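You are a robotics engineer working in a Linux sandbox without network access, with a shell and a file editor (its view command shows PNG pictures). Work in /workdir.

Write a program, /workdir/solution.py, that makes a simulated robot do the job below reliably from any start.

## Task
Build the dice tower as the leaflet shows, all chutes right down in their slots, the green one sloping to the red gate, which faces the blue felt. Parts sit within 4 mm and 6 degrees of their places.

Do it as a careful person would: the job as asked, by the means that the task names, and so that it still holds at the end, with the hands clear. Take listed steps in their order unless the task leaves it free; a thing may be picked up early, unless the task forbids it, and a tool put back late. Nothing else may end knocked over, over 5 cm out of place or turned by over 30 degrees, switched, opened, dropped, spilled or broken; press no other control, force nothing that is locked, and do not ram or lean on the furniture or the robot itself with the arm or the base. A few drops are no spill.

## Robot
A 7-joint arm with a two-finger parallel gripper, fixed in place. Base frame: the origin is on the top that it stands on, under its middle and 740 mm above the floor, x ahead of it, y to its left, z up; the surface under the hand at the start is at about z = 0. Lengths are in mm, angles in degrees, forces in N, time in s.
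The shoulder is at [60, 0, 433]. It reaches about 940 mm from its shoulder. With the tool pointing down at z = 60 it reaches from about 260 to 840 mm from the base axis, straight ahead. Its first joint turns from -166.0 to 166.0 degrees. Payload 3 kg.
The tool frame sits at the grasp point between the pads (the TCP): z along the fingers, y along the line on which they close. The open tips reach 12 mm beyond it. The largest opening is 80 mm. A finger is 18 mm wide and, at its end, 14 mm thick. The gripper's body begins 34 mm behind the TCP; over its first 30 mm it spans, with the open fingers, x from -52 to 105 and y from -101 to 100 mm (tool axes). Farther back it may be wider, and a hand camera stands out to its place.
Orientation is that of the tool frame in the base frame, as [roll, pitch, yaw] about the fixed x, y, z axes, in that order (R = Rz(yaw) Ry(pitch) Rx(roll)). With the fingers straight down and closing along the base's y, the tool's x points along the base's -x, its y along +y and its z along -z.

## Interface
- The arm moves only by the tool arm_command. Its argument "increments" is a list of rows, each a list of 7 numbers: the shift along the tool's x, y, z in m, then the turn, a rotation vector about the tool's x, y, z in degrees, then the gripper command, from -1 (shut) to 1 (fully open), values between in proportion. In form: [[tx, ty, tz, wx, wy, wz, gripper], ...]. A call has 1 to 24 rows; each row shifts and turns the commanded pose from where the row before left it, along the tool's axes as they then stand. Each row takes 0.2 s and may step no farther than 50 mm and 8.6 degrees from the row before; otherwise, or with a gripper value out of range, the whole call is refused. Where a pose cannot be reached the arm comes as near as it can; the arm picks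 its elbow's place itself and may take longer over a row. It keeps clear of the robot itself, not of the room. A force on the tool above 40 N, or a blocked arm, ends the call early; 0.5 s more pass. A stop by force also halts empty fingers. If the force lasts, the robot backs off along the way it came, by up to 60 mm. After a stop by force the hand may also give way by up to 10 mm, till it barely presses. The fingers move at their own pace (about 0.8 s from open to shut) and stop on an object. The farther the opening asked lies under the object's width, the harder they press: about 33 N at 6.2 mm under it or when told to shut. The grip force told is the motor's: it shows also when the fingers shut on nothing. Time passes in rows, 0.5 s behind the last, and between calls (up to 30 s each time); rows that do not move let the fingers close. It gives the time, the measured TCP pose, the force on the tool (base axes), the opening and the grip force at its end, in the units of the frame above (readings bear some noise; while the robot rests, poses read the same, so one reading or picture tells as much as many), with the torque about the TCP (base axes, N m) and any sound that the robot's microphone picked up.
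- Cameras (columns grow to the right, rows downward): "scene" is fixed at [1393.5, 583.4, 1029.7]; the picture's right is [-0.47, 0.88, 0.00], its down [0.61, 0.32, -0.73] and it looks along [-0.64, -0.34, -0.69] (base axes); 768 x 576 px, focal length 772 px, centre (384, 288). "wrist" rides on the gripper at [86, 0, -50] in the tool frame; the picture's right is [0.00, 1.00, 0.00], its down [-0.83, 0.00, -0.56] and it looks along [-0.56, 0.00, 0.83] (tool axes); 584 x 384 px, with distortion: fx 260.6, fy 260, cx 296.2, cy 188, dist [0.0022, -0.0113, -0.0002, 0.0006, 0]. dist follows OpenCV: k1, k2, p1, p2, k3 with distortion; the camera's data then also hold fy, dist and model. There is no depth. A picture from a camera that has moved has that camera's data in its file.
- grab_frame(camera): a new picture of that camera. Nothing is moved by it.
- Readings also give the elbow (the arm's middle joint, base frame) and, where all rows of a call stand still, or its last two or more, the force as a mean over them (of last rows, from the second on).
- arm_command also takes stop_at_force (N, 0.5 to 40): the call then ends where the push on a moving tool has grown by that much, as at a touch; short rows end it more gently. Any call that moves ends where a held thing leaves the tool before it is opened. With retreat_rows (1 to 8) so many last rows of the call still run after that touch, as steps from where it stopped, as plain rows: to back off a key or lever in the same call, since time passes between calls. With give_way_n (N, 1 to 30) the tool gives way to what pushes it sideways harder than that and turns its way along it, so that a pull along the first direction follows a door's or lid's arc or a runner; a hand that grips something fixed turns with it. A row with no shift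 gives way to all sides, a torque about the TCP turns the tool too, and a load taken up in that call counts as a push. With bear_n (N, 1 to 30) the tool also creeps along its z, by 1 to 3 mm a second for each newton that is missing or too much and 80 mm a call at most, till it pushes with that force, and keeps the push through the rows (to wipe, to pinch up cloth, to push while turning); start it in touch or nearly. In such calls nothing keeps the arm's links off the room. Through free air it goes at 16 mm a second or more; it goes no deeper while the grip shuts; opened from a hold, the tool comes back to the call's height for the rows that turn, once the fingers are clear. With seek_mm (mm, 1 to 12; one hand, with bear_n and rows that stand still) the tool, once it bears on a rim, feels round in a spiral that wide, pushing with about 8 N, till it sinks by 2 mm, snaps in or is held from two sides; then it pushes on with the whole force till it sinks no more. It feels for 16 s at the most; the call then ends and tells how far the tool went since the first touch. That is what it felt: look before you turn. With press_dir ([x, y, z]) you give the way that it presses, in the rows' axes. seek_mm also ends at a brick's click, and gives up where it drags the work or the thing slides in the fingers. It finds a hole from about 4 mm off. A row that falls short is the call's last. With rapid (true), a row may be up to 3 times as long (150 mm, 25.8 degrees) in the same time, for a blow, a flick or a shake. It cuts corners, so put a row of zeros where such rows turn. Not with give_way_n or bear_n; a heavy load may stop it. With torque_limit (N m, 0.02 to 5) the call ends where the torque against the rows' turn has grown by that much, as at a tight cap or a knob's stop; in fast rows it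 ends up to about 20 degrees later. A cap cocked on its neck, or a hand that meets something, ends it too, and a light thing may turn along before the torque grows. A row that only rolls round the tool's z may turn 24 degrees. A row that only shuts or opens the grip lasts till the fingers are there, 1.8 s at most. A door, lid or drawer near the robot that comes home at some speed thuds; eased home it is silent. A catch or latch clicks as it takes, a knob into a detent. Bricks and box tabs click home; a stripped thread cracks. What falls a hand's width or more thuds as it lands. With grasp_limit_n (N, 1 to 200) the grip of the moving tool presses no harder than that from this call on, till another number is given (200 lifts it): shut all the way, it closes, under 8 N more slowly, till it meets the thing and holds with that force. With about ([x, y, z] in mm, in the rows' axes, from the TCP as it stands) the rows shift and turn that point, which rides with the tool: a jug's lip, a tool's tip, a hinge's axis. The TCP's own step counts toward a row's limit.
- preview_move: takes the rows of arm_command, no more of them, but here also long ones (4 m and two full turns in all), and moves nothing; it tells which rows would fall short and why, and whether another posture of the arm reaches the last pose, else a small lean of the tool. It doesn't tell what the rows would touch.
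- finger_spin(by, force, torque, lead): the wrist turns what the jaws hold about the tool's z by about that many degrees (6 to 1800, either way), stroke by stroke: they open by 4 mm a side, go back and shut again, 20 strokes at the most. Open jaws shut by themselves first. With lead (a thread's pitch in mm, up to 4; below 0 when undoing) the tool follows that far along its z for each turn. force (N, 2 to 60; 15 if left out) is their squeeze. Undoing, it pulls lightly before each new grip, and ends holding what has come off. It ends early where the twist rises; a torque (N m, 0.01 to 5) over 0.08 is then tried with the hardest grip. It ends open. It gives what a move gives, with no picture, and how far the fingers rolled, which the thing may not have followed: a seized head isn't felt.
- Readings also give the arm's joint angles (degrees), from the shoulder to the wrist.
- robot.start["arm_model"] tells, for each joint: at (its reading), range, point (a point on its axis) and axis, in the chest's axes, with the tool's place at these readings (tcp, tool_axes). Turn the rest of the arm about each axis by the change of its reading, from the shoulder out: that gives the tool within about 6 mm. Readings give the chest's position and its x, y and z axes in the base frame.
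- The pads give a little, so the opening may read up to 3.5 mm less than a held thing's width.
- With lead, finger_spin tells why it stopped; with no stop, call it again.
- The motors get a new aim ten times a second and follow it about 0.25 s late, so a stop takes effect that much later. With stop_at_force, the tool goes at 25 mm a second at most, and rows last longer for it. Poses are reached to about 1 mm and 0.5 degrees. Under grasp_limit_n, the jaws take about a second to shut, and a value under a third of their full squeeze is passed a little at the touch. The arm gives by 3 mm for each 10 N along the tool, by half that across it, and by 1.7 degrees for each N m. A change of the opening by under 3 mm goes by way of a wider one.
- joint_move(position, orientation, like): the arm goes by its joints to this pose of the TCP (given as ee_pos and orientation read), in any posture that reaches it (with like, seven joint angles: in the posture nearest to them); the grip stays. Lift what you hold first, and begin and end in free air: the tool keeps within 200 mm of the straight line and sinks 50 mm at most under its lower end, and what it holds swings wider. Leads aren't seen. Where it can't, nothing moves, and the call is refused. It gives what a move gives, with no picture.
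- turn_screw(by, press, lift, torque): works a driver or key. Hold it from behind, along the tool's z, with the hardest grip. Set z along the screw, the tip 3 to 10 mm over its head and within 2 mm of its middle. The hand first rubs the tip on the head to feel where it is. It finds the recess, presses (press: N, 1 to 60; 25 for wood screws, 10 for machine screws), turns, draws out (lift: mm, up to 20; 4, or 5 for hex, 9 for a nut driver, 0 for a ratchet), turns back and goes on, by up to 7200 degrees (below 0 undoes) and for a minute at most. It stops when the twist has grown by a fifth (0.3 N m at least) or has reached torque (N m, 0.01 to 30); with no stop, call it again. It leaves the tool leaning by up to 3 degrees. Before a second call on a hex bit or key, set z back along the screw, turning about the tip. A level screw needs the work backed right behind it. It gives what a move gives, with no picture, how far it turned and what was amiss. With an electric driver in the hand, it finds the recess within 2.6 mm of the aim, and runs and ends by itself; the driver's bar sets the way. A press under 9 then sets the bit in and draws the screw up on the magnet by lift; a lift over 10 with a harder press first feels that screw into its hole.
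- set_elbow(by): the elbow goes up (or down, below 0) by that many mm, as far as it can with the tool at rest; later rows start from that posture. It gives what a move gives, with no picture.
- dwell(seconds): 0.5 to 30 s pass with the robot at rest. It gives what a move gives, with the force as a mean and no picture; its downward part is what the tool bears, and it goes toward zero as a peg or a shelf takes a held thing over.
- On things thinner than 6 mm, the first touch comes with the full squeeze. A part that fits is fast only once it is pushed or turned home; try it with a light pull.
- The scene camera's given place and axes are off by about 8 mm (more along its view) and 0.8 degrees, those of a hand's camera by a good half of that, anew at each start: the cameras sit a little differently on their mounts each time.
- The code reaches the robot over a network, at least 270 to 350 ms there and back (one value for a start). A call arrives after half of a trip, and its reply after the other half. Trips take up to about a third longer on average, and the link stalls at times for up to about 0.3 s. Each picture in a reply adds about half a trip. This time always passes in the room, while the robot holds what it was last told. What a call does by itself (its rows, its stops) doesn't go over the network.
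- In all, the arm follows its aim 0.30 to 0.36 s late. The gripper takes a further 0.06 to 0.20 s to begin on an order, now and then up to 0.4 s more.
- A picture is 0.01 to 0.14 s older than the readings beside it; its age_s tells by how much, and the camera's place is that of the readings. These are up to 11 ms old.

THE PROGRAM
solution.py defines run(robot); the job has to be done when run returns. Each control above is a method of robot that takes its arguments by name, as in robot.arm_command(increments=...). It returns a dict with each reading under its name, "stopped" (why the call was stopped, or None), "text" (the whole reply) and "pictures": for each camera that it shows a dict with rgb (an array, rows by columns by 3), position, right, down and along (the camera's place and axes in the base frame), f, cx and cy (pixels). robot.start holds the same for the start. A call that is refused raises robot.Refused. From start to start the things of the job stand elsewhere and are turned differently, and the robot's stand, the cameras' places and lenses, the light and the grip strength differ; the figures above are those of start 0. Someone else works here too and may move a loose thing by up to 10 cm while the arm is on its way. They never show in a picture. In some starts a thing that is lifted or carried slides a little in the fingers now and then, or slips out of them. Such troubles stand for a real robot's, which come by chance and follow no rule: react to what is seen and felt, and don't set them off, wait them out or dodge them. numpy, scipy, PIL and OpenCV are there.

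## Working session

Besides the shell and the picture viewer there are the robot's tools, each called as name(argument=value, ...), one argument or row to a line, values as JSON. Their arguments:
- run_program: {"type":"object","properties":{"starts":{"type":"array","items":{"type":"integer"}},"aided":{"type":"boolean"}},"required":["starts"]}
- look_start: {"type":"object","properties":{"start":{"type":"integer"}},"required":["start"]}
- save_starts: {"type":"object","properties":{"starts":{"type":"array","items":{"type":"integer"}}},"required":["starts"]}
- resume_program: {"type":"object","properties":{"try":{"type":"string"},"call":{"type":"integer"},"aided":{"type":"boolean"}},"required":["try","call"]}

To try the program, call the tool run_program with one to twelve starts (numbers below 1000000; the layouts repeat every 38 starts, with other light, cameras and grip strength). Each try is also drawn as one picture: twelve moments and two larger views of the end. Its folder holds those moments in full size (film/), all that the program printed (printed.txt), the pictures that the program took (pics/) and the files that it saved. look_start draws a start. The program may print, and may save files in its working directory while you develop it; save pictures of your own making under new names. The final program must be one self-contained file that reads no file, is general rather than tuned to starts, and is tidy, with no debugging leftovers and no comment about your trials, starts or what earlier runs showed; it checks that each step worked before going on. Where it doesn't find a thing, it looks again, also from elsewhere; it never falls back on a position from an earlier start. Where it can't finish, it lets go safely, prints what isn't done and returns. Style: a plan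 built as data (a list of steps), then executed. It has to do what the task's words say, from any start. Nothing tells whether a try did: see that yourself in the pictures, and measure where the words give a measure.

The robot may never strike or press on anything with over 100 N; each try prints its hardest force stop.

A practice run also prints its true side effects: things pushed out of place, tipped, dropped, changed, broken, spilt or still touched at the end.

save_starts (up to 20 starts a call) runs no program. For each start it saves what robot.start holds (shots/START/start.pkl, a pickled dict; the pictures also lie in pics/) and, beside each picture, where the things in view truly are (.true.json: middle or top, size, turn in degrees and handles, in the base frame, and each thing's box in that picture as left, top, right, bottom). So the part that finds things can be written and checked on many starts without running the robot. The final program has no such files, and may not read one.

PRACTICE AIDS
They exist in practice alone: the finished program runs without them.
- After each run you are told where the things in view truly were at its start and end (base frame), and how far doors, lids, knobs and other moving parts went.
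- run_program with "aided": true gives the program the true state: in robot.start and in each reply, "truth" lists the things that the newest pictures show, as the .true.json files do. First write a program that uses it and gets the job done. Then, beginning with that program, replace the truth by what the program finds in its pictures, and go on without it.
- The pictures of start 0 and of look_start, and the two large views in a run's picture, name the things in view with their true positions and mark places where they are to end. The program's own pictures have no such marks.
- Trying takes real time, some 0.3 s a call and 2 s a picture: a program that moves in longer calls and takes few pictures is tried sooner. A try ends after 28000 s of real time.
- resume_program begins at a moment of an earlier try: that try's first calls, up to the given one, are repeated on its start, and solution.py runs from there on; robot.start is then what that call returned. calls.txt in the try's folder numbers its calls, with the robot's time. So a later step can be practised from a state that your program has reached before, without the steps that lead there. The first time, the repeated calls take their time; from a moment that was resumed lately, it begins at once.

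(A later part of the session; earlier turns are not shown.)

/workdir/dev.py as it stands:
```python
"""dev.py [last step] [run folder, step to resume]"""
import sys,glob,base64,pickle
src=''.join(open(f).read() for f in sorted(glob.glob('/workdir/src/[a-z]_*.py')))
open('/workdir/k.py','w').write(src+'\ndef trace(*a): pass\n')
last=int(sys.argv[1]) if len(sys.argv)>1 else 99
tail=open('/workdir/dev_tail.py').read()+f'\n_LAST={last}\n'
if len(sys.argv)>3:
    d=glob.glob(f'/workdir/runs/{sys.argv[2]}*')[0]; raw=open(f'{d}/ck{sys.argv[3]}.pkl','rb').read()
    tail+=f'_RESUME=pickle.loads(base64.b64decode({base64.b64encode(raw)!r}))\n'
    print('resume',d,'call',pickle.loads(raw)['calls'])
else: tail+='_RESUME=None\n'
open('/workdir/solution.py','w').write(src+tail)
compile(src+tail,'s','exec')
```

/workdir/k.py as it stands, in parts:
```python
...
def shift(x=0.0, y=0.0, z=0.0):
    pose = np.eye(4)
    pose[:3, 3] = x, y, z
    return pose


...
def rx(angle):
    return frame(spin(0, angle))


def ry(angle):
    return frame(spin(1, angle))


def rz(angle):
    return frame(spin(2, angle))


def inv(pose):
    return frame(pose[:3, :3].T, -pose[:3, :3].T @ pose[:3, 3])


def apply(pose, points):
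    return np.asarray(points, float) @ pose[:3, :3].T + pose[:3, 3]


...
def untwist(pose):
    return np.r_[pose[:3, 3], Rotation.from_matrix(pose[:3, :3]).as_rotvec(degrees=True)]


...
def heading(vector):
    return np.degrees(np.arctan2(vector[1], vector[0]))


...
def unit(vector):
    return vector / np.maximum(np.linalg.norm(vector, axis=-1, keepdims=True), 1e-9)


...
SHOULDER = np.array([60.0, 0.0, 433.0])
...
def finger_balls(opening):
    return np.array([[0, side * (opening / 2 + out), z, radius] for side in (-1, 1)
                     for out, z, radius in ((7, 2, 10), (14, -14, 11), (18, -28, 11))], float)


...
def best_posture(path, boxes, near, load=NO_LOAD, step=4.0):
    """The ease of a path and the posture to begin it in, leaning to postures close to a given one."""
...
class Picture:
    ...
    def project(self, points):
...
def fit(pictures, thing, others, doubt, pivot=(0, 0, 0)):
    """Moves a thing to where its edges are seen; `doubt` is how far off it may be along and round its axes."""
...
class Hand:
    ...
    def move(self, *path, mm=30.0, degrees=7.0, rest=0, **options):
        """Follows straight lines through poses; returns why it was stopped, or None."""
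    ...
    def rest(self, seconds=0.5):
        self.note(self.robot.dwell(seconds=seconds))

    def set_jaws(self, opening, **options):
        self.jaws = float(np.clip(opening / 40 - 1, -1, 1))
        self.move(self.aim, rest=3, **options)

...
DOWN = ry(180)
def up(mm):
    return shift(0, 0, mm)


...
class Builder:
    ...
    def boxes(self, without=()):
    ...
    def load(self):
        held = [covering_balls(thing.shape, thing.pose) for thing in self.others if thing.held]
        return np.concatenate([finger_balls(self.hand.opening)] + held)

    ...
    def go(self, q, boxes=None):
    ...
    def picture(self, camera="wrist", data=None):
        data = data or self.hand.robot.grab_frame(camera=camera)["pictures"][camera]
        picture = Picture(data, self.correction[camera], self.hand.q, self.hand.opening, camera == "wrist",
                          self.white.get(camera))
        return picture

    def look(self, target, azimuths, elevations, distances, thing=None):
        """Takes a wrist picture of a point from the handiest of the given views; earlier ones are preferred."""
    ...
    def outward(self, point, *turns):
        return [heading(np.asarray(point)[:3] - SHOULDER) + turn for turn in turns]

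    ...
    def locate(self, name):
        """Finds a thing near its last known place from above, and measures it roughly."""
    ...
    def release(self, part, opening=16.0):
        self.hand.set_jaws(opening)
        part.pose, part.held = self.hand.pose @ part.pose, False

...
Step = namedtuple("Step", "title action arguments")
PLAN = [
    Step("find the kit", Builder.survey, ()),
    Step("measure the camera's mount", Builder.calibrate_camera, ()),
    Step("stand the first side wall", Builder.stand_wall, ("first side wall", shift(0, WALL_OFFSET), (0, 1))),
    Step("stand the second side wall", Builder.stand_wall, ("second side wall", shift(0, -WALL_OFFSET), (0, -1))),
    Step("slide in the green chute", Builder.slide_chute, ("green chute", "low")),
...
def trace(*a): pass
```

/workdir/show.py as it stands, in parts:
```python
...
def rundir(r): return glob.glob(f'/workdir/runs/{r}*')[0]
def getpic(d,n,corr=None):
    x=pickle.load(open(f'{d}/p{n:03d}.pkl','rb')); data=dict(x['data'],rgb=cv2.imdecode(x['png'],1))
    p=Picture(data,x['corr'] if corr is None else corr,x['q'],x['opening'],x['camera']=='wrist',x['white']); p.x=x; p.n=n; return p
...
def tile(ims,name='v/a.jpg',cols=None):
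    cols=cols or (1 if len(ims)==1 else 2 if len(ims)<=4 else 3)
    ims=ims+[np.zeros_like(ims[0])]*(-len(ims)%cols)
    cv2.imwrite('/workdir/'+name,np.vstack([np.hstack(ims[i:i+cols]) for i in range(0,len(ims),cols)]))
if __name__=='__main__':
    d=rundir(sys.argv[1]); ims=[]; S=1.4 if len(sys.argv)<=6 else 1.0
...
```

```bash
cd /workdir && cut -c1-220 runs/010_start24/trace.txt | grep -v "pic .* wrist"
```

```text
[140] ==== step 5 slide in the middle chute t 286.10 cpu 1.40
[141]   hop [-75.3  45.   56.4 137.5 -48.6  33.9 -58.1] [512.  -47.9 140.6] 13.80 290.40
[142]   hop [-87.5  44.9  51.1 151.7 -71.   27.7 -76.2] [392.7 -60.1  99.4] 13.80 292.20
[144]   fit 55 first yellow chute  pics [37] q 0.63 n 127 [ 1.16 -0.15  0.    0.02  0.    0.69] [0.15 0.19 0.1  0.19 0.1  0.24]
[144] grip first yellow chute [ 0.  0. 33.  0. -0.  0.] [0.67 1.00] [ -92.21   56.36   57.95  151.99 -100.41   45.85    3.  ]
[145]   hop [-71.8  22.1  70.  127.7 -71.4  15.4 -60.5] [677.2  15.3 379.7] 13.80 297.80
[146]   hop [-89.7  53.3  56.2 151.8 -99.4  42.4   3.8] [391.3 -51.3  85.9] 13.80 300.50
[148]   fit 56 first yellow chute  pics [38] q 0.73 n 104 [-0.36  1.19 -0.01 -0.09  0.   -0.16] [0.34 0.14 0.1  0.19 0.1  0.13]
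[148]   fit 57 first yellow chute  pics [37 38] q 0.52 n 231 [ 0.44  1.16 -0.07 -0.1  -0.   -0.14] [0.12 0.14 0.09 0.18 0.1  0.12]
[154] closed 4.50 30.10 [ 0.2  0.2 -0.1]
[155] in hand [0.62 0.06 0.17 0.12 0.   0.26]
[155]   fit 58 first yellow chute held pics [39] q 0.66 n 57 [ 0.4  -0.26 -3.62 -0.28 -0.31 -0.17] [1.02 0.14 1.45 0.23 0.89 0.16]
[157] lifted None 4.50 [-0.3  0.2  0.7]
[158]   TRUTH held short chute err(tool) [ 0.62 -0.11 -0.28] tilt 0 est 0.04 yaw 51.00 est 51.22
[158]   fit 59 first yellow chute held pics [40] q 0.76 n 52 [ 0.04 -0.16  0.11 -0.04 -1.43  0.19] [1.01 0.13 1.37 0.21 0.77 0.17]
[158] slide 1.00 [ -43.48   69.69   77.58  131.1  -107.99  104.75 -125.  ]
[159]   hop [ -73.3   49.4   72.3  157.6 -119.4   43.5  -10.3] [419.3 124.9 163.8] 4.50 322.40
[160]   hop [ -56.1   85.2   74.9  141.7 -102.3   76.5  -64.6] [427.  234.6 132.6] 4.50 324.80
[161]   hop [ -44.1   72.6   78.7  131.2 -109.8  107.2 -125.5] [546.9 143.2 193.9] 4.50 327.40
[163]   TRUTH held short chute err(tool) [0.55 0.59 0.53] tilt 45 est 44.91 yaw -149.00 est -149.50
[163]   fit 60 first yellow chute held pics [41] q 0.87 n 50 [ 1.09 -0.03 -0.97 -0.16 -1.13 -0.14] [0.93 0.13 1.26 0.22 0.7  0.15]
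[163]   fit 61 first side wall  pics [41] q 0.80 n 202 [ 0.17  0.3  -0.05  0.    0.03 -0.74] [0.31 0.38 0.09 0.14 0.09 0.25]
[163]   fit 62 second side wall  pics [41] q 0.79 n 225 [-0.23  0.7   0.06  0.02 -0.04  1.19] [0.29 0.19 0.09 0.08 0.09 0.15]
[163] at 97.69 [-0.58 -0.37  1.16 -0.09 -0.05 -0.16] [-0.3  0.   0.1] None [[ 1.25 31.61 -0.22  0.01 -0.06 -1.54] [  0.3  -29.39  -0.25   0.1   -0.2   -0.97]]
[166]   TRUTH held short chute err(tool) [-0.19  0.05  0.98] tilt 45 est 44.88 yaw -149.00 est -149.51
[166]   fit 63 first yellow chute held pics [42] q 0.88 n 47 [-0.18 -0.14  0.54  0.03 -1.76  0.29] [0.99 0.15 1.6  0.22 1.09 0.18]
[166]   fit 64 first side wall  pics [42] q 0.81 n 166 [-0.26  0.14 -0.01  0.04  0.01 -0.47] [0.25 0.41 0.08 0.17 0.08 0.29]
[166]   fit 65 second side wall  pics [42] q 0.80 n 240 [ 0.47 -0.12 -0.03  0.14  0.09 -0.26] [0.22 0.18 0.07 0.08 0.08 0.13]
[166] at 52.69 [-0.8  -0.37  0.48 -0.12 -0.06 -0.15] [0.  0.8 0.1] None [[ 1.   31.76 -0.24  0.05 -0.05 -2.01] [  0.77 -29.52  -0.28   0.24  -0.12  -1.23]]
[170]   TRUTH held short chute err(tool) [0.48 0.31 0.09] tilt 45 est 44.89 yaw -149.00 est -149.48
[170]   fit 66 first yellow chute held pics [43] q 0.89 n 48 [-0.29 -0.19  0.69 -0.06 -1.8   0.25] [1.08 0.13 1.78 0.21 1.23 0.18]
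[170]   fit 67 first side wall  pics [43] q 0.82 n 52 [-0.51  0.55 -0.01 -0.29 -0.02 -0.31] [0.2  0.45 0.09 0.31 0.09 0.47]
[170]   fit 68 second side wall  pics [43] q 0.83 n 230 [-0.32  0.14 -0.    0.04  0.05 -0.12] [0.15 0.17 0.04 0.08 0.06 0.14]
[170] at 18 [-0.27 -0.4   1.52 -0.11 -0.04 -0.14] [0.1 0.4 0.4] None [[ 0.5  32.33 -0.24 -0.24 -0.07 -2.32] [  0.45 -29.38  -0.28   0.29  -0.07  -1.35]]
[173]   TRUTH held short chute err(tool) [ 0.47 -0.22  0.14] tilt 45 est 44.90 yaw -149.00 est -149.50
[173]   fit 69 first yellow chute held pics [44] q 0.85 n 49 [-0.79 -0.07  0.16  0.11 -0.55  0.27] [1.1  0.15 1.37 0.22 1.32 0.19]
[173]   fit 70 first side wall  pics [44] q 0.87 n 26 [-0.13 -0.06 -0.    0.05 -0.01 -0.01] [0.19 0.6  0.1  0.46 0.1  0.49]
[173]   fit 71 second side wall  pics [44] q 0.75 n 174 [-0.24  0.48  0.02  0.82 -0.03 -0.18] [0.15 0.19 0.08 0.09 0.07 0.2 ]
[173] at 0.50 [-0.34 -0.82  1.63 -0.1  -0.05 -0.16] [ 0.3 -0.1 -1. ] None [[ 0.37 32.28 -0.25 -0.19 -0.07 -2.33] [  0.23 -28.89  -0.26   1.11  -0.11  -1.53]]
[177]   fit 72 first yellow chute  pics [46] q 0.84 n 99 [-0.4  -0.42 -1.41 -0.64 -1.    0.3 ] [0.56 0.12 1.53 0.25 0.69 0.16]
[179] ==== step 6 slide in the top chute t 362.00 cpu 11.59
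[180]   hop [ -76.6   44.5   87.6  139.  -116.2   79.  -137.7] [617.3 -34.1 328.3] 13.80 366.00
[181]   hop [ -90.3   68.2   66.2  136.   -80.2   68.1 -138.8] [452.8 -96.8  99.3] 13.80 368.10
[183]   fit 73 second yellow chute  pics [47] q 0.66 n 112 [ 2.93  0.5   0.02 -0.03  0.01  0.75] [0.19 0.19 0.1  0.2  0.1  0.25]
[183] grip second yellow chute [ 0.  0. 33.  0. -0.  0.] [0.67 1.00] [-64.14  37.22  35.99 143.42 -77.17  21.4   -9.  ]
[184]   hop [-73.7  28.4  72.5 115.7 -72.   62.1 -74.5] [ 664.  -160.7  381.4] 13.80 374.70
[185]   hop [-61.6  36.2  33.6 143.6 -76.   19.5  -9.5] [445.9 -94.1  86.1] 13.80 377.40
[187]   fit 74 second yellow chute  pics [48] q 0.75 n 104 [-0.04  0.58 -0.   -0.05  0.   -0.13] [0.47 0.14 0.1  0.18 0.1  0.13]
[187]   fit 75 second yellow chute  pics [47 48] q 0.70 n 216 [-0.9   0.49 -0.19 -0.03  0.   -0.28] [0.17 0.13 0.07 0.18 0.09 0.12]
[193] closed 4.60 29.80 [ 0.1 -1.2 -0.2]
[194] in hand [ 0.58 -0.55  0.31  0.06  0.18 -0.12]
[194]   fit 76 second yellow chute held pics [49] q 0.69 n 54 [-1.78 -0.25 -0.9  -0.12  1.8  -0.06] [0.93 0.13 1.19 0.22 0.71 0.15]
[196] lifted None 4.60 [ 0.  -0.1 -1. ]
[197]   TRUTH held short chute err(tool) [ 1.56 -0.39  0.45] tilt 0 est 0.01 yaw 51.00 est 50.76
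[197]   fit 77 second yellow chute held pics [50] q 0.77 n 52 [ 0.96 -0.63 -1.37 -0.47 -0.48 -0.21] [1.17 0.14 1.5  0.22 0.78 0.19]
[197] slide 1.00 [-60.61  62.31  63.    96.41 -16.16  76.71 -25.  ]
[198]   hop [-63.   38.7  50.9 108.3 -36.7  52.5 -21.2] [ 655.1 -180.   251.9] 4.60 400.50
[199]   hop [-59.5  60.4  61.1  96.6 -13.8  76.2 -26.3] [638.6  -9.2 235.1] 4.60 402.30
[201]   TRUTH held short chute err(tool) [ 2.22 -0.08 -0.08] tilt 45 est 44.90 yaw 31.00 est 30.58
[201]   fit 78 second yellow chute held pics [51] q 0.79 n 51 [-0.52 -0.13  0.47 -0.04 -1.26  0.12] [1.   0.13 1.38 0.21 0.78 0.17]
[201]   fit 79 first side wall  pics [51] q 0.76 n 188 [ 0.21 -0.78  0.01  0.19  0.01  0.98] [0.27 0.23 0.1  0.09 0.09 0.16]
[201]   fit 80 second side wall  pics [51] q 0.78 n 158 [ 0.25 -0.25  0.02  0.16  0.06 -0.08] [0.26 0.41 0.1  0.16 0.09 0.29]
[201] at 98.11 [ 0.42  0.17 -0.44 -0.1   0.12 -0.21] [0.2 0.1 0.6] None [[ 0.56 31.49 -0.23  0.   -0.06 -1.35] [  0.47 -29.15  -0.24   1.27  -0.04  -1.61]]
[204]   TRUTH held short chute err(tool) [ 1.69 -0.27  0.33] tilt 45 est 44.91 yaw 31.00 est 30.57
[204]   fit 81 second yellow chute held pics [52] q 0.67 n 40 [ 4.32  0.02 -5.2  -0.01  0.38  0.01] [0.76 0.13 0.84 0.26 0.49 0.19]
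[204]   fit 82 first side wall  pics [52] q 0.78 n 205 [ 0.57 -0.61 -0.02 -0.12  0.05  0.16] [0.21 0.18 0.1  0.08 0.08 0.14]
[204]   fit 83 second side wall  pics [52] q 0.78 n 134 [ 0.1   0.06  0.02  0.06  0.03 -0.34] [0.22 0.44 0.09 0.19 0.09 0.3 ]
[204] at 53.11 [ 0.41  0.53 -0.46 -0.09  0.11 -0.22] [ 0.1 -0.1  0.4] None [[ 1.11 30.87 -0.25 -0.12 -0.01 -1.19] [  0.57 -29.09  -0.23   1.33  -0.01  -1.95]]
[208]   TRUTH held short chute err(tool) [ 1.97 -0.29 -0.55] tilt 45 est 44.89 yaw 31.00 est 30.57
[208]   fit 84 second yellow chute held pics [53] q 0.79 n 56 [-1.4  -0.16 -4.14 -0.16 -0.68  0.17] [0.72 0.13 0.97 0.21 1.16 0.17]
[208]   fit 85 first side wall  pics [53] q 0.74 n 207 [ 0.55 -0.4   0.03 -0.46  0.09 -0.23] [0.16 0.15 0.09 0.08 0.07 0.14]
[208]   fit 86 second side wall  pics [53] q 0.76 n 64 [ 0.63  0.21 -0.02 -0.5   0.04 -0.01] [0.21 0.51 0.09 0.24 0.1  0.4 ]
[208] at 18 [-0.65  0.69 -1.73 -0.11  0.1  -0.22] [ 0.2 -1.4 -0.3] None [[ 1.66 30.46 -0.22 -0.57  0.09 -1.42] [  1.21 -28.9   -0.24   0.83   0.04  -1.96]]
[211]   TRUTH held short chute err(tool) [ 1.8  -0.12  0.46] tilt 45 est 44.89 yaw 31.00 est 30.54
[211]   fit 87 second yellow chute held pics [54] q 0.72 n 56 [-3.78 -0.11  0.62  0.15  1.97  0.34] [0.84 0.14 1.06 0.23 0.66 0.14]
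[211]   fit 88 first side wall  pics [54] q 0.73 n 192 [-0.99  0.35 -0.07  0.23 -0.12 -0.62] [0.14 0.17 0.07 0.09 0.06 0.16]
[211]   fit 89 second side wall  pics [54] q 0.81 n 43 [-0.52 -0.31  0.01  0.37 -0.03 -0.09] [0.2  0.52 0.09 0.25 0.09 0.45]
[211] at 0.50 [ 0.51 -0.88 -1.62 -0.11  0.04 -0.19] [-0.3 -0.7  1.9] None [[ 0.68 30.83 -0.3  -0.34 -0.04 -2.04] [  0.68 -29.19  -0.23   1.2    0.01  -2.05]]
[215]   fit 90 second yellow chute  pics [56] q 0.81 n 96 [-0.07  0.35 -2.73 -1.03  0.28  0.15] [0.58 0.35 0.82 0.51 0.56 0.19]
[217] ==== step 7 stand the red gate wall t 437.80 cpu 23.87
[218]   hop [-16.6  63.7  48.8  72.3 -34.   59.1 -69.5] [778.1 229.4 215.4] 13.60 440.70
[220]   fit 91 red wall  pics [57] q 0.74 n 226 [ 3.74 -0.35 -0.   -0.12  0.02  2.27] [0.22 0.25 0.1  0.1  0.08 0.24]
[220] grip red wall [  0.   0. 164.   0.  -0.   0.] [1.00 1.00] [ -2.54  62.42  40.    64.25 -38.8   65.77  -9.  ]
[221]   hop [-13.1  51.7  46.7  60.9 -38.3  62.3 -32.5] [852.8 189.9 415.6] 13.60 448.00
[222]   hop [ -2.4  62.4  39.8  64.1 -38.5  65.9  -9.1] [774.  276.7 217.6] 13.60 449.80
[224]   fit 92 red wall  pics [58] q 0.60 n 152 [ 0.16  1.32 -0.   -0.03  0.01 -0.43] [0.34 0.26 0.1  0.08 0.09 0.29]
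[224]   fit 93 red wall  pics [57 58] q 0.65 n 376 [ 0.71  1.22 -0.04  0.04  0.04 -0.76] [0.17 0.17 0.09 0.07 0.07 0.14]
[228] closed 4.60 30.00 [ 0.8 -0.5  0.4]
[229] in hand [-0.13 -0.14  0.03 -0.01 -0.07 -0.29]
[229]   fit 94 red wall held pics [59] q 0.72 n 133 [ 0.95 -0.07 -0.38 -0.14  1.39 -0.48] [1.92 0.16 1.62 0.09 0.66 0.15]
[231] lifted None 4.60 [ 0.1  0.4 -0.3]
[232]   TRUTH held red gate wall err(tool) [ 1.45 -0.4   0.3 ] tilt 0 est 0.04 yaw 45.00 est 45.31
[232]   fit 95 red wall held pics [60] q 0.79 n 137 [-1.16 -0.09 -2.69  0.06 -0.4  -0.07] [1.59 0.16 1.59 0.08 0.55 0.13]
[233]   hop [-44.7  37.   61.8 111.5 -58.3  45.9 -95.3] [703.2 114.6 316.5] 4.60 471.90
[234]   hop [ -44.1   53.    75.4  114.4  -52.9   53.5 -113.5] [614.1 258.9 292.9] 4.60 473.60
[235]   hop [ -44.4   73.4   91.4  116.7  -51.9   64.4 -129.4] [523.8 350.8 351.5] 4.60 475.40
[236]   hop [ -62.5   58.8   77.   128.   -70.7   62.1 -153.5] [564.9 114.9 217. ] 4.60 478.00
[238]   TRUTH held red gate wall err(tool) [ 0.32 -0.   -0.  ] tilt 0 est 0.30 yaw -150.00 est -149.53
[238]   fit 96 base  pics [61] q 0.77 n 139 [ 0.08  0.44  0.    0.   -0.   -0.08] [0.18 0.2  0.   0.   0.   0.12]
[238]   fit 97 red wall held pics [61] q 0.85 n 107 [ 0.92  0.16 -1.75 -0.05  0.49  0.05] [1.04 0.12 0.99 0.07 0.4  0.19]
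[240]   TRUTH held red gate wall err(tool) [0.56 0.51 0.11] tilt 0 est 0.30 yaw -150.00 est -149.49
[240]   fit 98 base  pics [62] q 0.83 n 168 [ 0.47  0.37  0.   -0.    0.    0.02] [0.12 0.2  0.   0.   0.   0.11]
[240]   fit 99 red wall held pics [62] q 0.78 n 135 [-2.23 -0.09 -0.54  0.36  1.96 -0.12] [1.61 0.16 1.41 0.08 0.75 0.15]
[240] above [ 0.43  0.02 -0.  ] [  0.42   0.39 -24.17]
[241] STOP arm_command stopped in row 11: the force on the tool changed by as much as was asked; the commanded pose now lies on the r
[242] down stopped in row 11: the force on the tool changed by as much as was asked; the commanded pose now lies on the row's line, as far along as the tool got [-0.55  1.09 18.97  0.    0.13 -0.19] [-1.4  0.3 -0.3] [ 0.
[243]   TRUTH held red gate wall err(tool) [ 0.9  -0.12 -0.05] tilt 0 est 0.04 yaw -150.00 est -149.53
[246]   fit 100 base  pics [64] q 0.77 n 135 [-0.1  -0.13  0.    0.   -0.    0.04] [0.16 0.24 0.   0.   0.   0.14]
[246]   fit 101 red wall  pics [64] q 0.89 n 80 [0.11 0.23 0.07 0.   0.31 0.09] [0.27 0.22 0.28 0.08 0.17 0.22]
[247] ==== step 8 stand the blue wall t 498.10 cpu 35.15
[248]   hop [-22.8  67.5  61.5  82.4 -49.4  59.2 -56.5] [730.2 279.5 215.2] 15.60 502.10
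[250]   fit 102 blue wall  pics [65] q 0.87 n 166 [ 3.44  1.08 -0.01 -0.04 -0.02  2.77] [0.29 0.45 0.1  0.13 0.08 0.28]
[250] grip blue wall [  0.   0. 164.   0.  -0.   0.] [1.00 1.00] [ -8.85  65.21  55.37  73.4  -53.73  67.98   3.  ]
[251]   hop [-17.3  52.5  56.2  70.6 -48.5  62.1 -21.3] [815.4 235.9 391.6] 15.60 508.80
[252]   hop [ -7.4  63.2  52.1  73.8 -50.4  66.4   2.1] [724.4 327.6 217.3] 15.60 511.40
[254]   fit 103 blue wall  pics [66] q 0.61 n 152 [ 0.51  1.13  0.   -0.07  0.02 -0.57] [0.33 0.27 0.1  0.08 0.09 0.31]
[254]   fit 104 blue wall  pics [65 66] q 0.72 n 317 [ 0.75  1.04 -0.03 -0.05  0.03 -0.73] [0.17 0.17 0.09 0.07 0.07 0.14]
[260] closed 4.60 29.70 [ 0.1 -0.7 -0.2]
[261] in hand [ 1.13  0.05  0.12 -0.15 -0.08 -0.22]
[261]   fit 105 blue wall held pics [67] q 0.81 n 107 [ 2.57 -0.04 -1.19 -0.07 -1.13  0.02] [1.12 0.15 3.24 0.07 0.85 0.24]
[263] lifted None 4.60 [-0.6  0.1 -0.2]
[264]   TRUTH held blue end wall err(tool) [ 0.54 -0.1   0.38] tilt 0 est 0.20 yaw 46.00 est 45.91
[264]   fit 106 blue wall held pics [68] q 0.71 n 117 [-0.2  -0.03 -2.26 -0.15 -1.52  0.08] [1.62 0.17 1.65 0.09 0.79 0.16]
[265]   hop [ -74.5   48.6   85.3  112.3  -66.9   74.8 -141.7] [658.6 -77.4 361.9] 4.60 537.50
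[266]   hop [ -69.2   68.2   78.7  119.3  -75.6   70.1 -164.9] [619.3  17.9 217.3] 4.60 539.20
[268]   TRUTH held blue end wall err(tool) [ 0.73 -0.04  0.26] tilt 0 est 0.25 yaw -150.00 est -149.58
[268]   fit 107 base  pics [69] q 0.83 n 84 [-0.2   0.74  0.    0.   -0.    0.03] [0.18 0.2  0.   0.   0.   0.13]
[268]   fit 108 blue wall held pics [69] q 0.81 n 116 [-0.84 -0.12  0.28  0.02 -0.12 -0.04] [1.6  0.16 1.51 0.08 0.54 0.14]
[270]   TRUTH held blue end wall err(tool) [0.47 0.6  0.03] tilt 0 est 0.21 yaw -150.00 est -149.59
[270]   fit 109 base  pics [70] q 0.76 n 102 [ 0.02 -0.24  0.    0.   -0.    0.  ] [0.15 0.21 0.   0.   0.   0.13]
[270]   fit 110 blue wall held pics [70] q 0.90 n 117 [-0.95 -0.17  0.43  0.01 -0.21  0.07] [1.67 0.15 1.59 0.07 0.56 0.14]
[270] above [-0.7   0.55 -0.  ] [ -0.77   0.42 -24.68]
[271] STOP arm_command stopped in row 18: the force on the tool changed by as much as was asked; the commanded pose now lies on the r
[272] down stopped in row 18: the force on the tool changed by as much as was asked; the commanded pose now lies on the row's line, as far along as the tool got [ 0.73  0.11 11.28  0.1  -0.18 -0.36] [-0.3 -0.4  0.6] [ 0.
[273]   TRUTH held blue end wall err(tool) [ 0.05 -0.23  0.2 ] tilt 0 est 0.25 yaw -150.00 est -149.59
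[276]   fit 111 base  pics [72] q 0.77 n 102 [ 0.43 -0.16  0.    0.   -0.   -0.01] [0.17 0.22 0.   0.   0.   0.13]
[276]   fit 112 blue wall  pics [72] q 0.78 n 135 [ 0.18  0.09  0.09  0.1   0.27 -0.45] [0.27 0.22 0.29 0.07 0.13 0.16]
```

View /workdir/runs/010_start24/film.png

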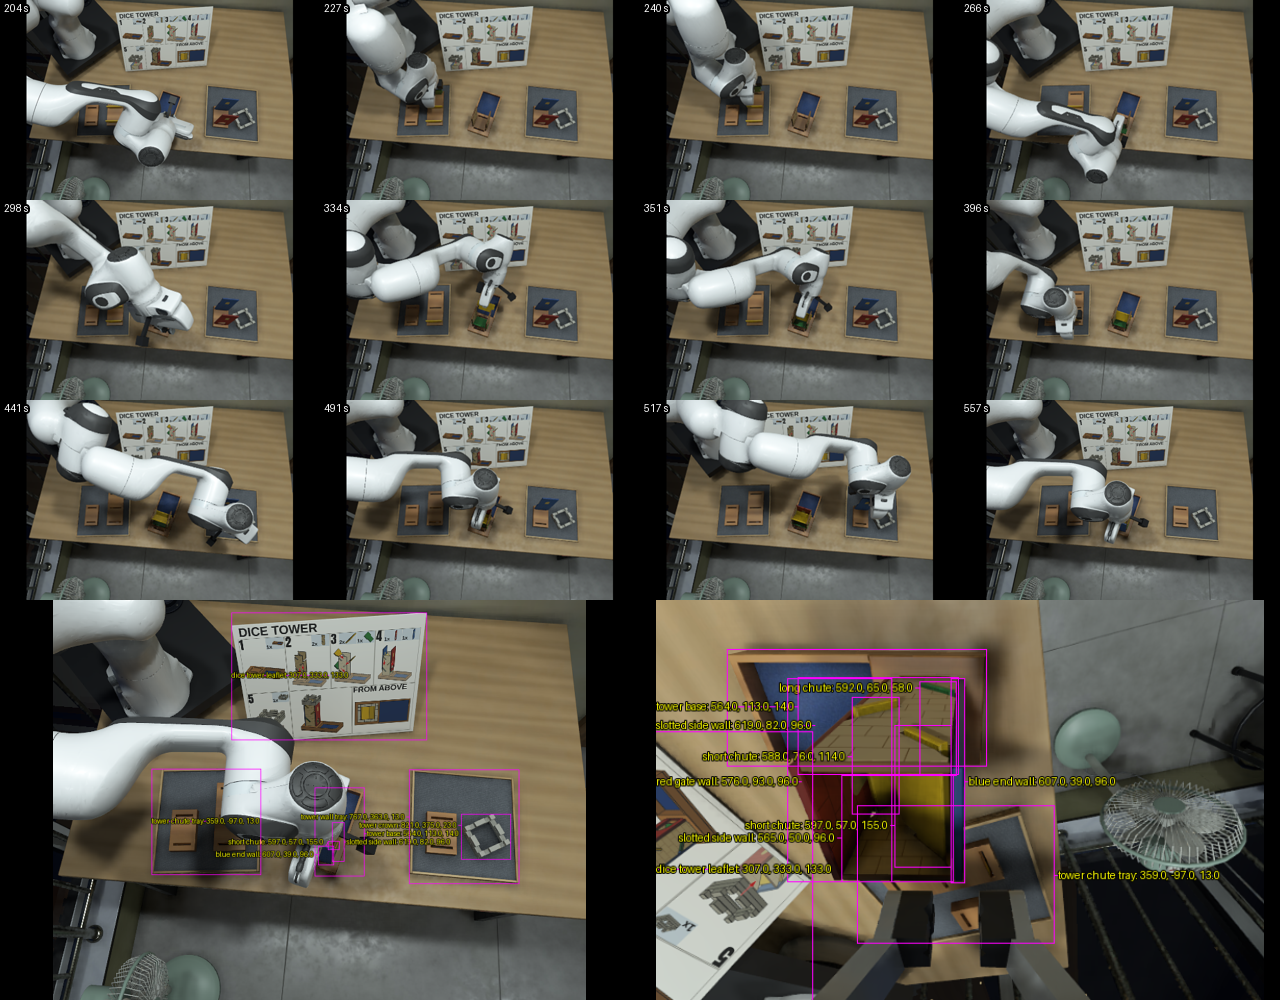

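```bash
cd /workdir && grep -E "STOP|down" runs/010_start24/trace.txt | cut -c1-420; python3 show.py 010 f98,99 p63 f100,101 f109,110 p71 f111,112
```

```text
[241] STOP arm_command stopped in row 11: the force on the tool changed by as much as was asked; the commanded pose now lies on the r
[242] down stopped in row 11: the force on the tool changed by as much as was asked; the commanded pose now lies on the row's line, as far along as the tool got [-0.55  1.09 18.97  0.    0.13 -0.19] [-1.4  0.3 -0.3] [ 0.01  0.15 -0.03]
[271] STOP arm_command stopped in row 18: the force on the tool changed by as much as was asked; the commanded pose now lies on the r
[272] down stopped in row 18: the force on the tool changed by as much as was asked; the commanded pose now lies on the row's line, as far along as the tool got [ 0.73  0.11 11.28  0.1  -0.18 -0.36] [-0.3 -0.4  0.6] [ 0.02  0.07 -0.02]
```

View /workdir/v/a.jpg

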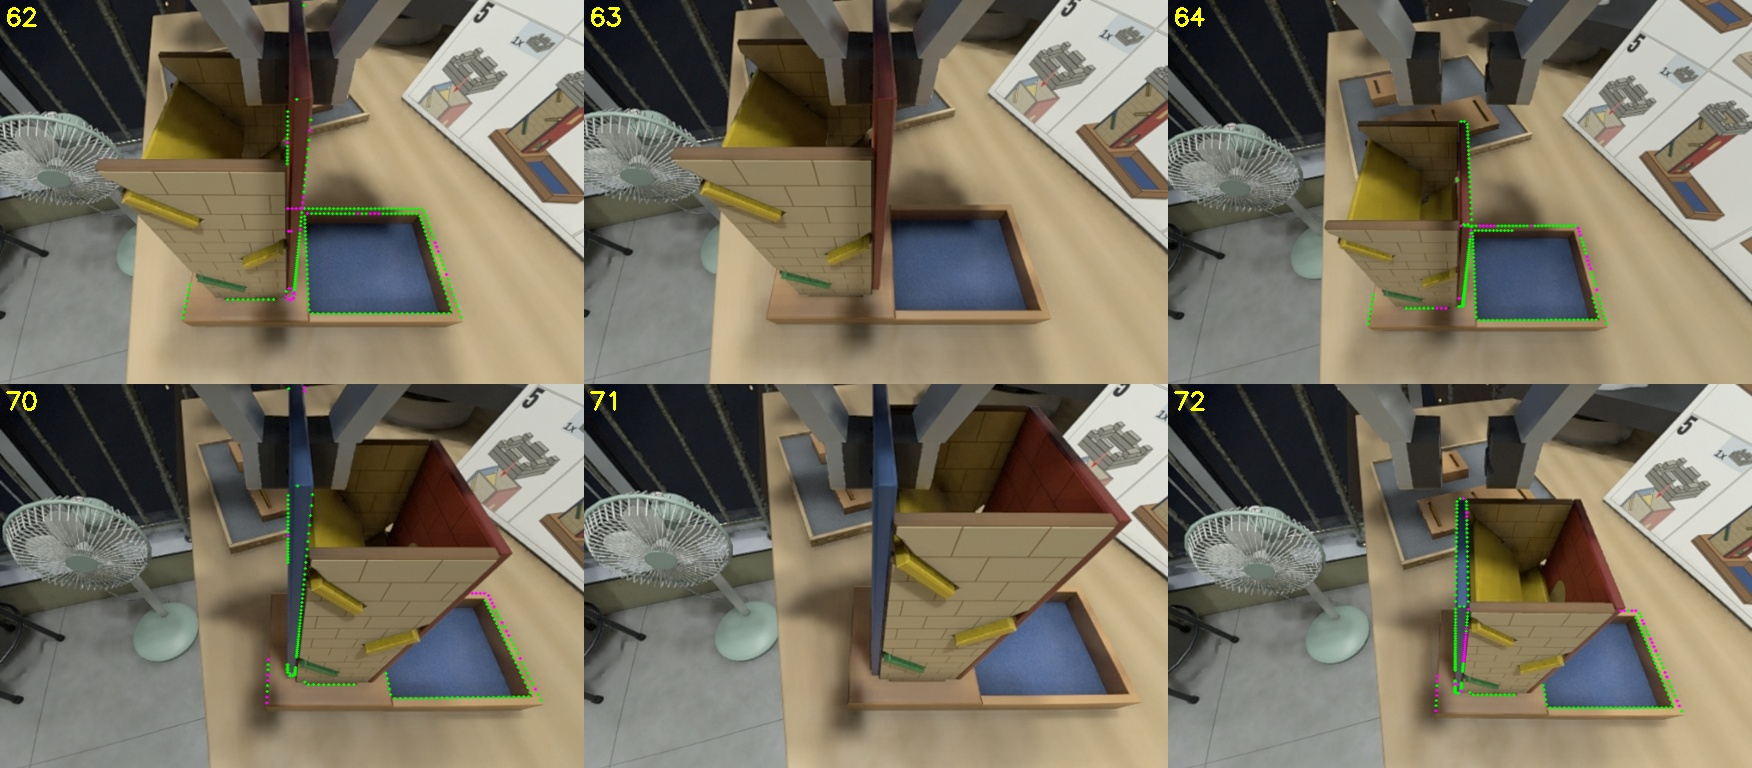

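```bash
cd /workdir && cat > src/x_explore.py <<'E'

def _crown_look(self):
    hand, crown = self.hand, self.things["crown"]
    hand.move(up(30) @ hand.aim)
    crown.pose = self.things["wall tray"].pose @ shift(40, 0, 8.4)
    self.locate("crown")
    c = apply(crown.pose, (0, 0, 10)); yaw = heading(crown.pose[:3, 0])
    ps = []
    for az, el, d in (([yaw + a for a in (0, 90, 180, 270)], (80, 70, 60), (130, 160)), ([yaw + a for a in (45, 135, 225, 315)], (55, 45), (130, 160))):
        ps.append(self.look(c, az, el, d))
    fit(ps, crown, [], (2, 2, 1, 0, 0, 1.5))
    grips = [(up(27) @ rz(side) @ shift(0, 33.5) @ rz(turn) @ ry(tilt) @ DOWN, 0) for side in (0, 90, 180, 270) for turn in (0, 180) for tilt in (0, 15, -15, 30, -30)]
    opts = []
    for g, _ in grips:
        at = crown.pose @ g
        e, q = best_posture([up(45) @ at, at], self.boxes(["crown"]), hand.q, finger_balls(34))
        trace(untwist(g @ DOWN), e)
        opts.append((e - 0.3 * (1 + g[2, 2]), g, q))
    _, g, q = max(opts, key=lambda o: o[0])
    self.go(q); hand.set_jaws(34); ps.append(self.picture())
    fit(ps, crown, [], (1, 1, 1, 0, 0, 1))
    at = crown.pose @ g
    hand.move(up(14) @ at, mm=12); hand.move(at, mm=4, rest=2, stop_at_force=8)
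    hand.set_jaws(0); hand.rest(); trace("closed", hand.opening)
    p = self.picture(); crown.pose, crown.held = inv(p.tool) @ crown.pose, True
    hand.move(up(100) @ hand.aim, rest=2); p = self.picture()
    fit([p], crown, [], (1, 1, 1, 1, 1, 1))
    # show the underside to the scene camera
    eye = self.scene_eye
    for dist in (620, 680, 740):
        d = unit(eye - SHOULDER); at = eye - d * dist
        best = (0, None)
        for roll in range(0, 360, 30):
            for tilt in (0, 25):
                pose = shift(*at) @ rz(heading(d)) @ ry(-90 - np.degrees(np.arcsin(d[2])) + tilt) @ rz(roll) @ inv(crown.pose)
                e, q = best_posture([pose], self.boxes(), hand.q, self.load())
                if e > best[0]: best = (e, q)
        if best[1] is not None:
            self.go(best[1]); hand.rest(); self.picture("scene")
            hand.move(hand.aim @ rx(25), rest=3); self.picture("scene")
            break
    # lay it upside down is not reachable; stand it on its side on the table
    spot = self.things["base"].pose @ shift(0, 0, 0)
    best = (0, None, None)
    for x, y in ((470, 330), (600, 330), (450, -300), (560, 420)):
        for yaw in range(0, 360, 30):
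            for turn in (0, 90, 180, 270):
                place = shift(x, y, 39.5) @ rz(yaw) @ ry(90) @ rz(turn)
                pose = place @ inv(crown.pose)
                if pose[2, 2] > 0.3: continue
                e, q = best_posture([up(40) @ pose, pose], self.boxes(), hand.q, finger_balls(30), 8)
                if e > best[0]: best = (e, q, place)
    trace("side", best[0])
    if best[1] is None: return
    self.go(best[1]); hand.move(best[2] @ inv(crown.pose), mm=5, rest=2, stop_at_force=4)
    self.release(crown, 30); hand.move(hand.aim @ up(-50), up(60) @ hand.aim @ up(-50))
    yaw = heading(crown.pose[:3, 2])
    for da, el in ((0, 30), (30, 35), (-30, 35), (0, 55)):
        try: p = self.look(apply(crown.pose, (0, 0, 5)), [yaw + da], (el, el + 10), (115, 135, 160))
        except Trouble: continue
        fit([p], crown, [], (2, 2, 2, 1, 1, 1))

def _pre(self):
    self.scene_eye = np.array(self.hand.robot.grab_frame(camera="scene")["pictures"]["scene"]["position"], float)
    _crown_look(self)
PLAN.append(Step("explore", _pre, ()))
E
python3 dev.py 9 010 8
```

```text
resume /workdir/runs/010_start24 call 247
```

resume_program(
  try="010_start24",
  call=247,
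  aided=true,
)

```text
start 24: the program crashed; ended at 572 s after 40 calls; force stops 0; side effects: none; picture: runs/011_start24/film.png
truly, at the start (base frame, mm): tower base middle [564.0, 113.0, 14.0], turned 120.0 degrees; long chute middle [336.0, -7.0, 42.0], turned 50.0 degrees; short chute middle [390.0, -52.0, 29.0], turned 50.0 degrees; short chute middle [443.0, -97.0, 29.0], turned 50.0 degrees; slotted side wall middle [372.0, -182.0, 95.0], turned 50.0 degrees; slotted side wall middle [319.0, -136.0, 95.0], turned -130.0 degrees; blue end wall middle [726.0, 327.0, 95.0], turned 43.0 degrees; red gate wall middle [774.0, 276.0, 95.0], turned 43.0 degrees; tower crown middle [824.0, 373.0, 23.0], turned 73.0 degrees; dice tower leaflet middle [307.0, 333.0, 133.0], turned 54.0 degrees
truly, at the end (base frame, mm): tower base middle [564.0, 113.0, 14.0], turned 120.0 degrees; short chute middle [587.0, 76.0, 114.0], turned -150.0 degrees; short chute middle [597.0, 57.0, 155.0], turned 30.0 degrees; slotted side wall middle [565.0, 50.0, 96.0], turned 120.0 degrees; slotted side wall middle [619.0, 82.0, 96.0], turned 120.0 degrees; blue end wall middle [607.0, 39.0, 96.0], turned -150.0 degrees; red gate wall middle [576.0, 93.0, 96.0], turned -150.0 degrees; tower crown middle [822.0, 375.0, 23.0], turned 74.0 degrees; tower wall tray middle [768.0, 362.0, 13.0], turned 44.0 degrees
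Traceback (most recent call last):
  File "solution.py", line 1454, in run
    def run(robot): _run0(_Count(robot))
                    ~~~~~^^^^^^^^^^^^^^^
  File "solution.py", line 1312, in run
    step.action(builder, *step.arguments)
    ~~~~~~~~~~~^^^^^^^^^^^^^^^^^^^^^^^^^^
  File "solution.py", line 1448, in action
    try: return step.action(B, *a)
                ~~~~~~~~~~~^^^^^^^
  File "solution.py", line 1377, in _pre
    _crown_look(self)
    ~~~~~~~~~~~^^^^^^
  File "solution.py", line 1322, in _crown_look
    ps.append(self.look(c, az, el, d))
              ~~~~~~~~~^^^^^^^^^^^^^^
  File "solution.py", line 1007, in look
    raise Trouble("no place to look from")
<run_path>.Trouble: no place to look from
```

```bash
cd /workdir && python3 - <<'E'
s=open('src/x_explore.py').read()
s=s.replace("""    for az, el, d in (([yaw + a for a in (0, 90, 180, 270)], (80, 70, 60), (130, 160)), ([yaw + a for a in (45, 135, 225, 315)], (55, 45), (130, 160))):
        ps.append(self.look(c, az, el, d))
""","""    for az, el, d in ((self.outward(c, 0, 30, -30, 60, -60, 90, -90, 130, -130, 180), (80, 70, 60), (130, 160, 200)), (self.outward(c, 0, 30, -30, 60, -60, 90, -90, 130, -130, 180), (40, 48), (130, 160, 200))):
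        try: ps.append(self.look(c, az, el, d))
        except Trouble: pass
""")
open('src/x_explore.py','w').write(s)
E
tail -8 runs/011_start24/trace.txt | cut -c1-200; python3 dev.py 9 011 9
```

```text
[281]   hop [-36.2  62.2  66.6  89.3 -57.9  78.1 -99. ] [708.  126.2 239.8] 15.70 561.40
[282]   hop [ -2.1  60.3  50.2  56.3 -46.2  84.4 -33.8] [763.3 284.  317.5] 15.70 564.10
[284] pic 73 wrist
[284] spot crown 0.95
[284]   fit 113 crown  pics [73] q 0.68 n 180 [-1.59  0.56  0.   -0.    0.   -0.19] [0.25 0.23 0.   0.   0.   0.41]
[285]   hop [  32.3   79.7   -4.7   45.   -20.8   40.6 -117.5] [794.4 387.3  86.4] 15.70 570.20
[287] pic 74 wrist
[287] TROUBLE Trouble('no place to look from')
resume /workdir/runs/011_start24 call 278
```

resume_program(
  try="011_start24",
  call=278,
  aided=true,
)

```text
start 24: the program ran to its end; ended at 606 s after 25 calls; force stops 0; side effects: tower crown is still touched; picture: runs/012_start24/film.png
truly, at the start (base frame, mm): tower base middle [564.0, 113.0, 14.0], turned 120.0 degrees; long chute middle [336.0, -7.0, 42.0], turned 50.0 degrees; short chute middle [390.0, -52.0, 29.0], turned 50.0 degrees; short chute middle [443.0, -97.0, 29.0], turned 50.0 degrees; slotted side wall middle [372.0, -182.0, 95.0], turned 50.0 degrees; slotted side wall middle [319.0, -136.0, 95.0], turned -130.0 degrees; blue end wall middle [726.0, 327.0, 95.0], turned 43.0 degrees; red gate wall middle [774.0, 276.0, 95.0], turned 43.0 degrees; tower crown middle [824.0, 373.0, 23.0], turned 73.0 degrees; dice tower leaflet middle [307.0, 333.0, 133.0], turned 54.0 degrees
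truly, at the end (base frame, mm): tower base middle [564.0, 113.0, 14.0], turned 120.0 degrees; long chute middle [592.0, 65.0, 58.0], turned 30.0 degrees; short chute middle [587.0, 76.0, 114.0], turned -150.0 degrees; short chute middle [597.0, 56.0, 155.0], turned 30.0 degrees; slotted side wall middle [565.0, 50.0, 96.0], turned 120.0 degrees; slotted side wall middle [619.0, 82.0, 96.0], turned 120.0 degrees; blue end wall middle [607.0, 39.0, 96.0], turned -150.0 degrees; red gate wall middle [576.0, 93.0, 96.0], turned -150.0 degrees; tower crown middle [822.0, 374.0, 122.0], turned 74.0 degrees; tower wall tray middle [768.0, 362.0, 13.0], turned 44.0 degrees
```

```bash
cd /workdir && cat runs/012_start24/trace.txt | cut -c1-200 | grep -v "^\[[0-9]*\] \["; grep "^\[[0-9]*\] \[" runs/012_start24/trace.txt | awk '$NF>0' 
```

```text
[279] ==== step 9 explore t 557.70 cpu 1.48
[282]   hop [-36.2  62.8  66.9  88.8 -58.   78.7 -98.9] [708.1 125.6 239. ] 15.80 562.30
[283]   hop [ -2.2  60.   49.9  56.8 -46.1  83.9 -33.5] [763.  284.1 317.1] 15.80 565.00
[285] pic 73 wrist
[285] spot crown 0.98
[285]   fit 113 crown  pics [73] q 0.69 n 180 [-1.17  1.19  0.   -0.    0.    1.09] [0.25 0.23 0.   0.   0.   0.41]
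[286]   hop [  16.7   73.7   13.9   61.2  -25.6   23.4 -166.8] [796.6 364.9  86.5] 15.80 572.30
[288] pic 74 wrist
[289]   hop [ 28.   74.1  10.2  52.9  -9.7  34.2 -37.2] [752.1 468.9 115.1] 15.80 579.80
[290]   hop [25.9 77.   0.7 49.3 -0.6 37.8  0.2] [800.5 366.9  88.3] 15.80 581.90
[292] pic 75 wrist
[292]   fit 114 crown  pics [74 75] q 0.36 n 424 [-3.39 -0.23 -3.44  0.    0.    0.16] [0.08 0.09 0.14 0.   0.   0.13]
[293]   hop [ 21.6  66.9   2.1  43.1 -23.   34.2 -67.8] [902.5 333.3 313.9] 15.80 589.30
[294]   hop [  25.7   79.3    0.9   49.8  -38.9   33.5 -108.9] [813.3 342.5  68.2] 15.80 591.50
[296] pic 76 wrist
[296]   fit 115 crown  pics [74 75 76] q 0.32 n 584 [-0.11  0.04  0.02  0.    0.    0.03] [0.07 0.08 0.13 0.   0.   0.11]
[300] closed 11.30
[301] pic 77 wrist
[303] pic 78 wrist
[303]   TRUTH held tower crown err(tool) [  6.03   0.51 -10.27] tilt 0 est 0.02 yaw 74.00 est 74.08
[303]   fit 116 crown held pics [78] q 0.31 n 139 [ 0.24  1.06 -0.39  0.54  0.09  0.46] [0.25 0.11 0.31 0.31 0.46 0.16]
[303] side 0
```

```bash
cd /workdir && python3 show.py 012 p74 p75 p76 p78
```

```text
(no output)
```

View /workdir/v/a.jpg

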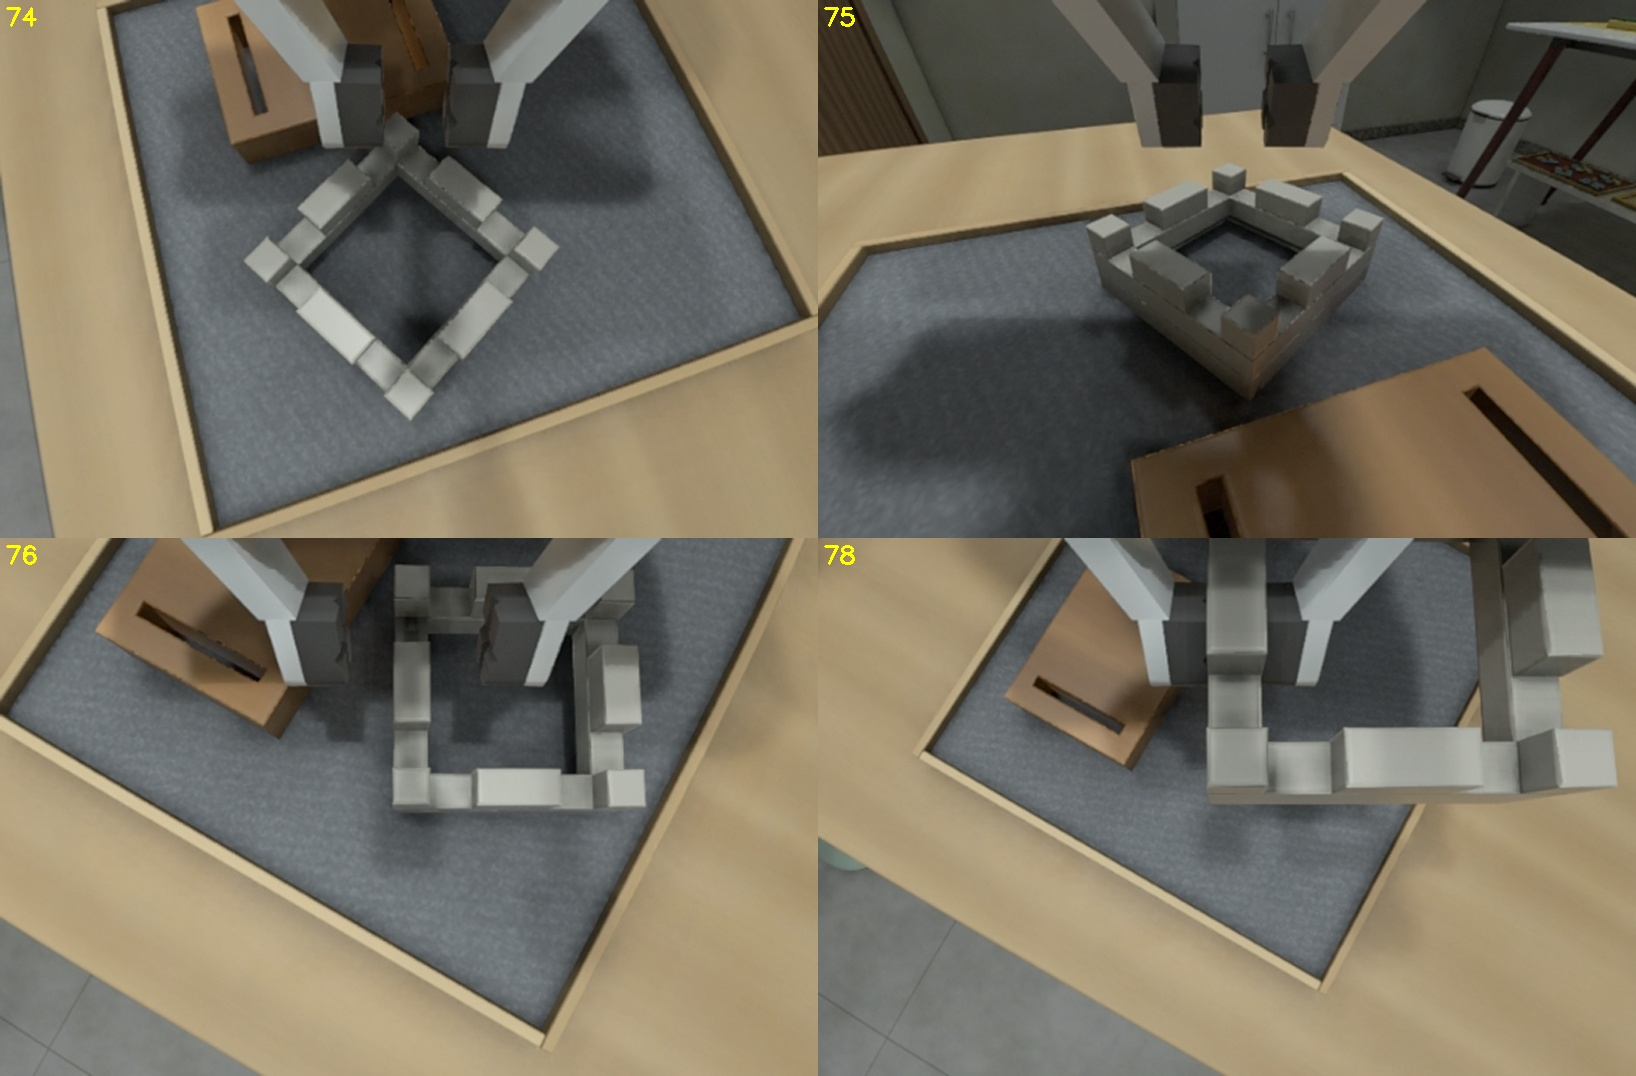

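```bash
cd /workdir && cat > cr.py <<'E'
from show import *
np.set_printoptions(precision=2,suppress=True,linewidth=200)
d=rundir('012'); P={n:getpic(d,n) for n in (73,74,75,76,77,78)}
def rectp(p,pose,ur,vr,s=9,gain=1.5):
    u=np.arange(ur[0],ur[1],1/s); v=np.arange(vr[1],vr[0],-1/s)
    pts=apply(pose,np.stack(np.broadcast_arrays(u[None],v[:,None],0*u[None]),-1))
    uv=p.project(pts).astype(np.float32)
    im=np.clip(cv2.remap(p.rgb,uv[...,0],uv[...,1],cv2.INTER_CUBIC)[:,:,::-1]*gain,0,255).astype(np.uint8).copy()
    for a in range(int(np.ceil(ur[0]/10))*10,ur[1],10):
        x=int((a-ur[0])*s); cv2.putText(im,str(a),(x-8,12),0,.4,(0,255,255),1)
        for b in range(int(np.ceil(vr[0]/10))*10,vr[1],10):
            y=int((vr[1]-b)*s); cv2.circle(im,(x,y),1,(0,255,255),-1); cv2.putText(im,str(b),(0,y+4),0,.4,(0,255,255),1)
    return im
if __name__=='__main__':
    T=shift(822,374.5,8.4)@rz(74)
    tile([rectp(P[n],T@up(30),(-48,48),(-48,48),6) for n in (74,75,76)],cols=3)
    print([apply(inv(T),P[n].pose[:3,3]) for n in P])
E
python3 cr.py
```

```text
[array([-180.79,   36.  ,  361.43]), array([ 21.23, -23.15, 152.  ]), array([-72.7 ,  88.38,  99.22]), array([-35.37, -50.39, 139.9 ]), array([-34.71, -49.06,  96.1 ]), array([-35.39, -48.52, 194.6 ])]
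```

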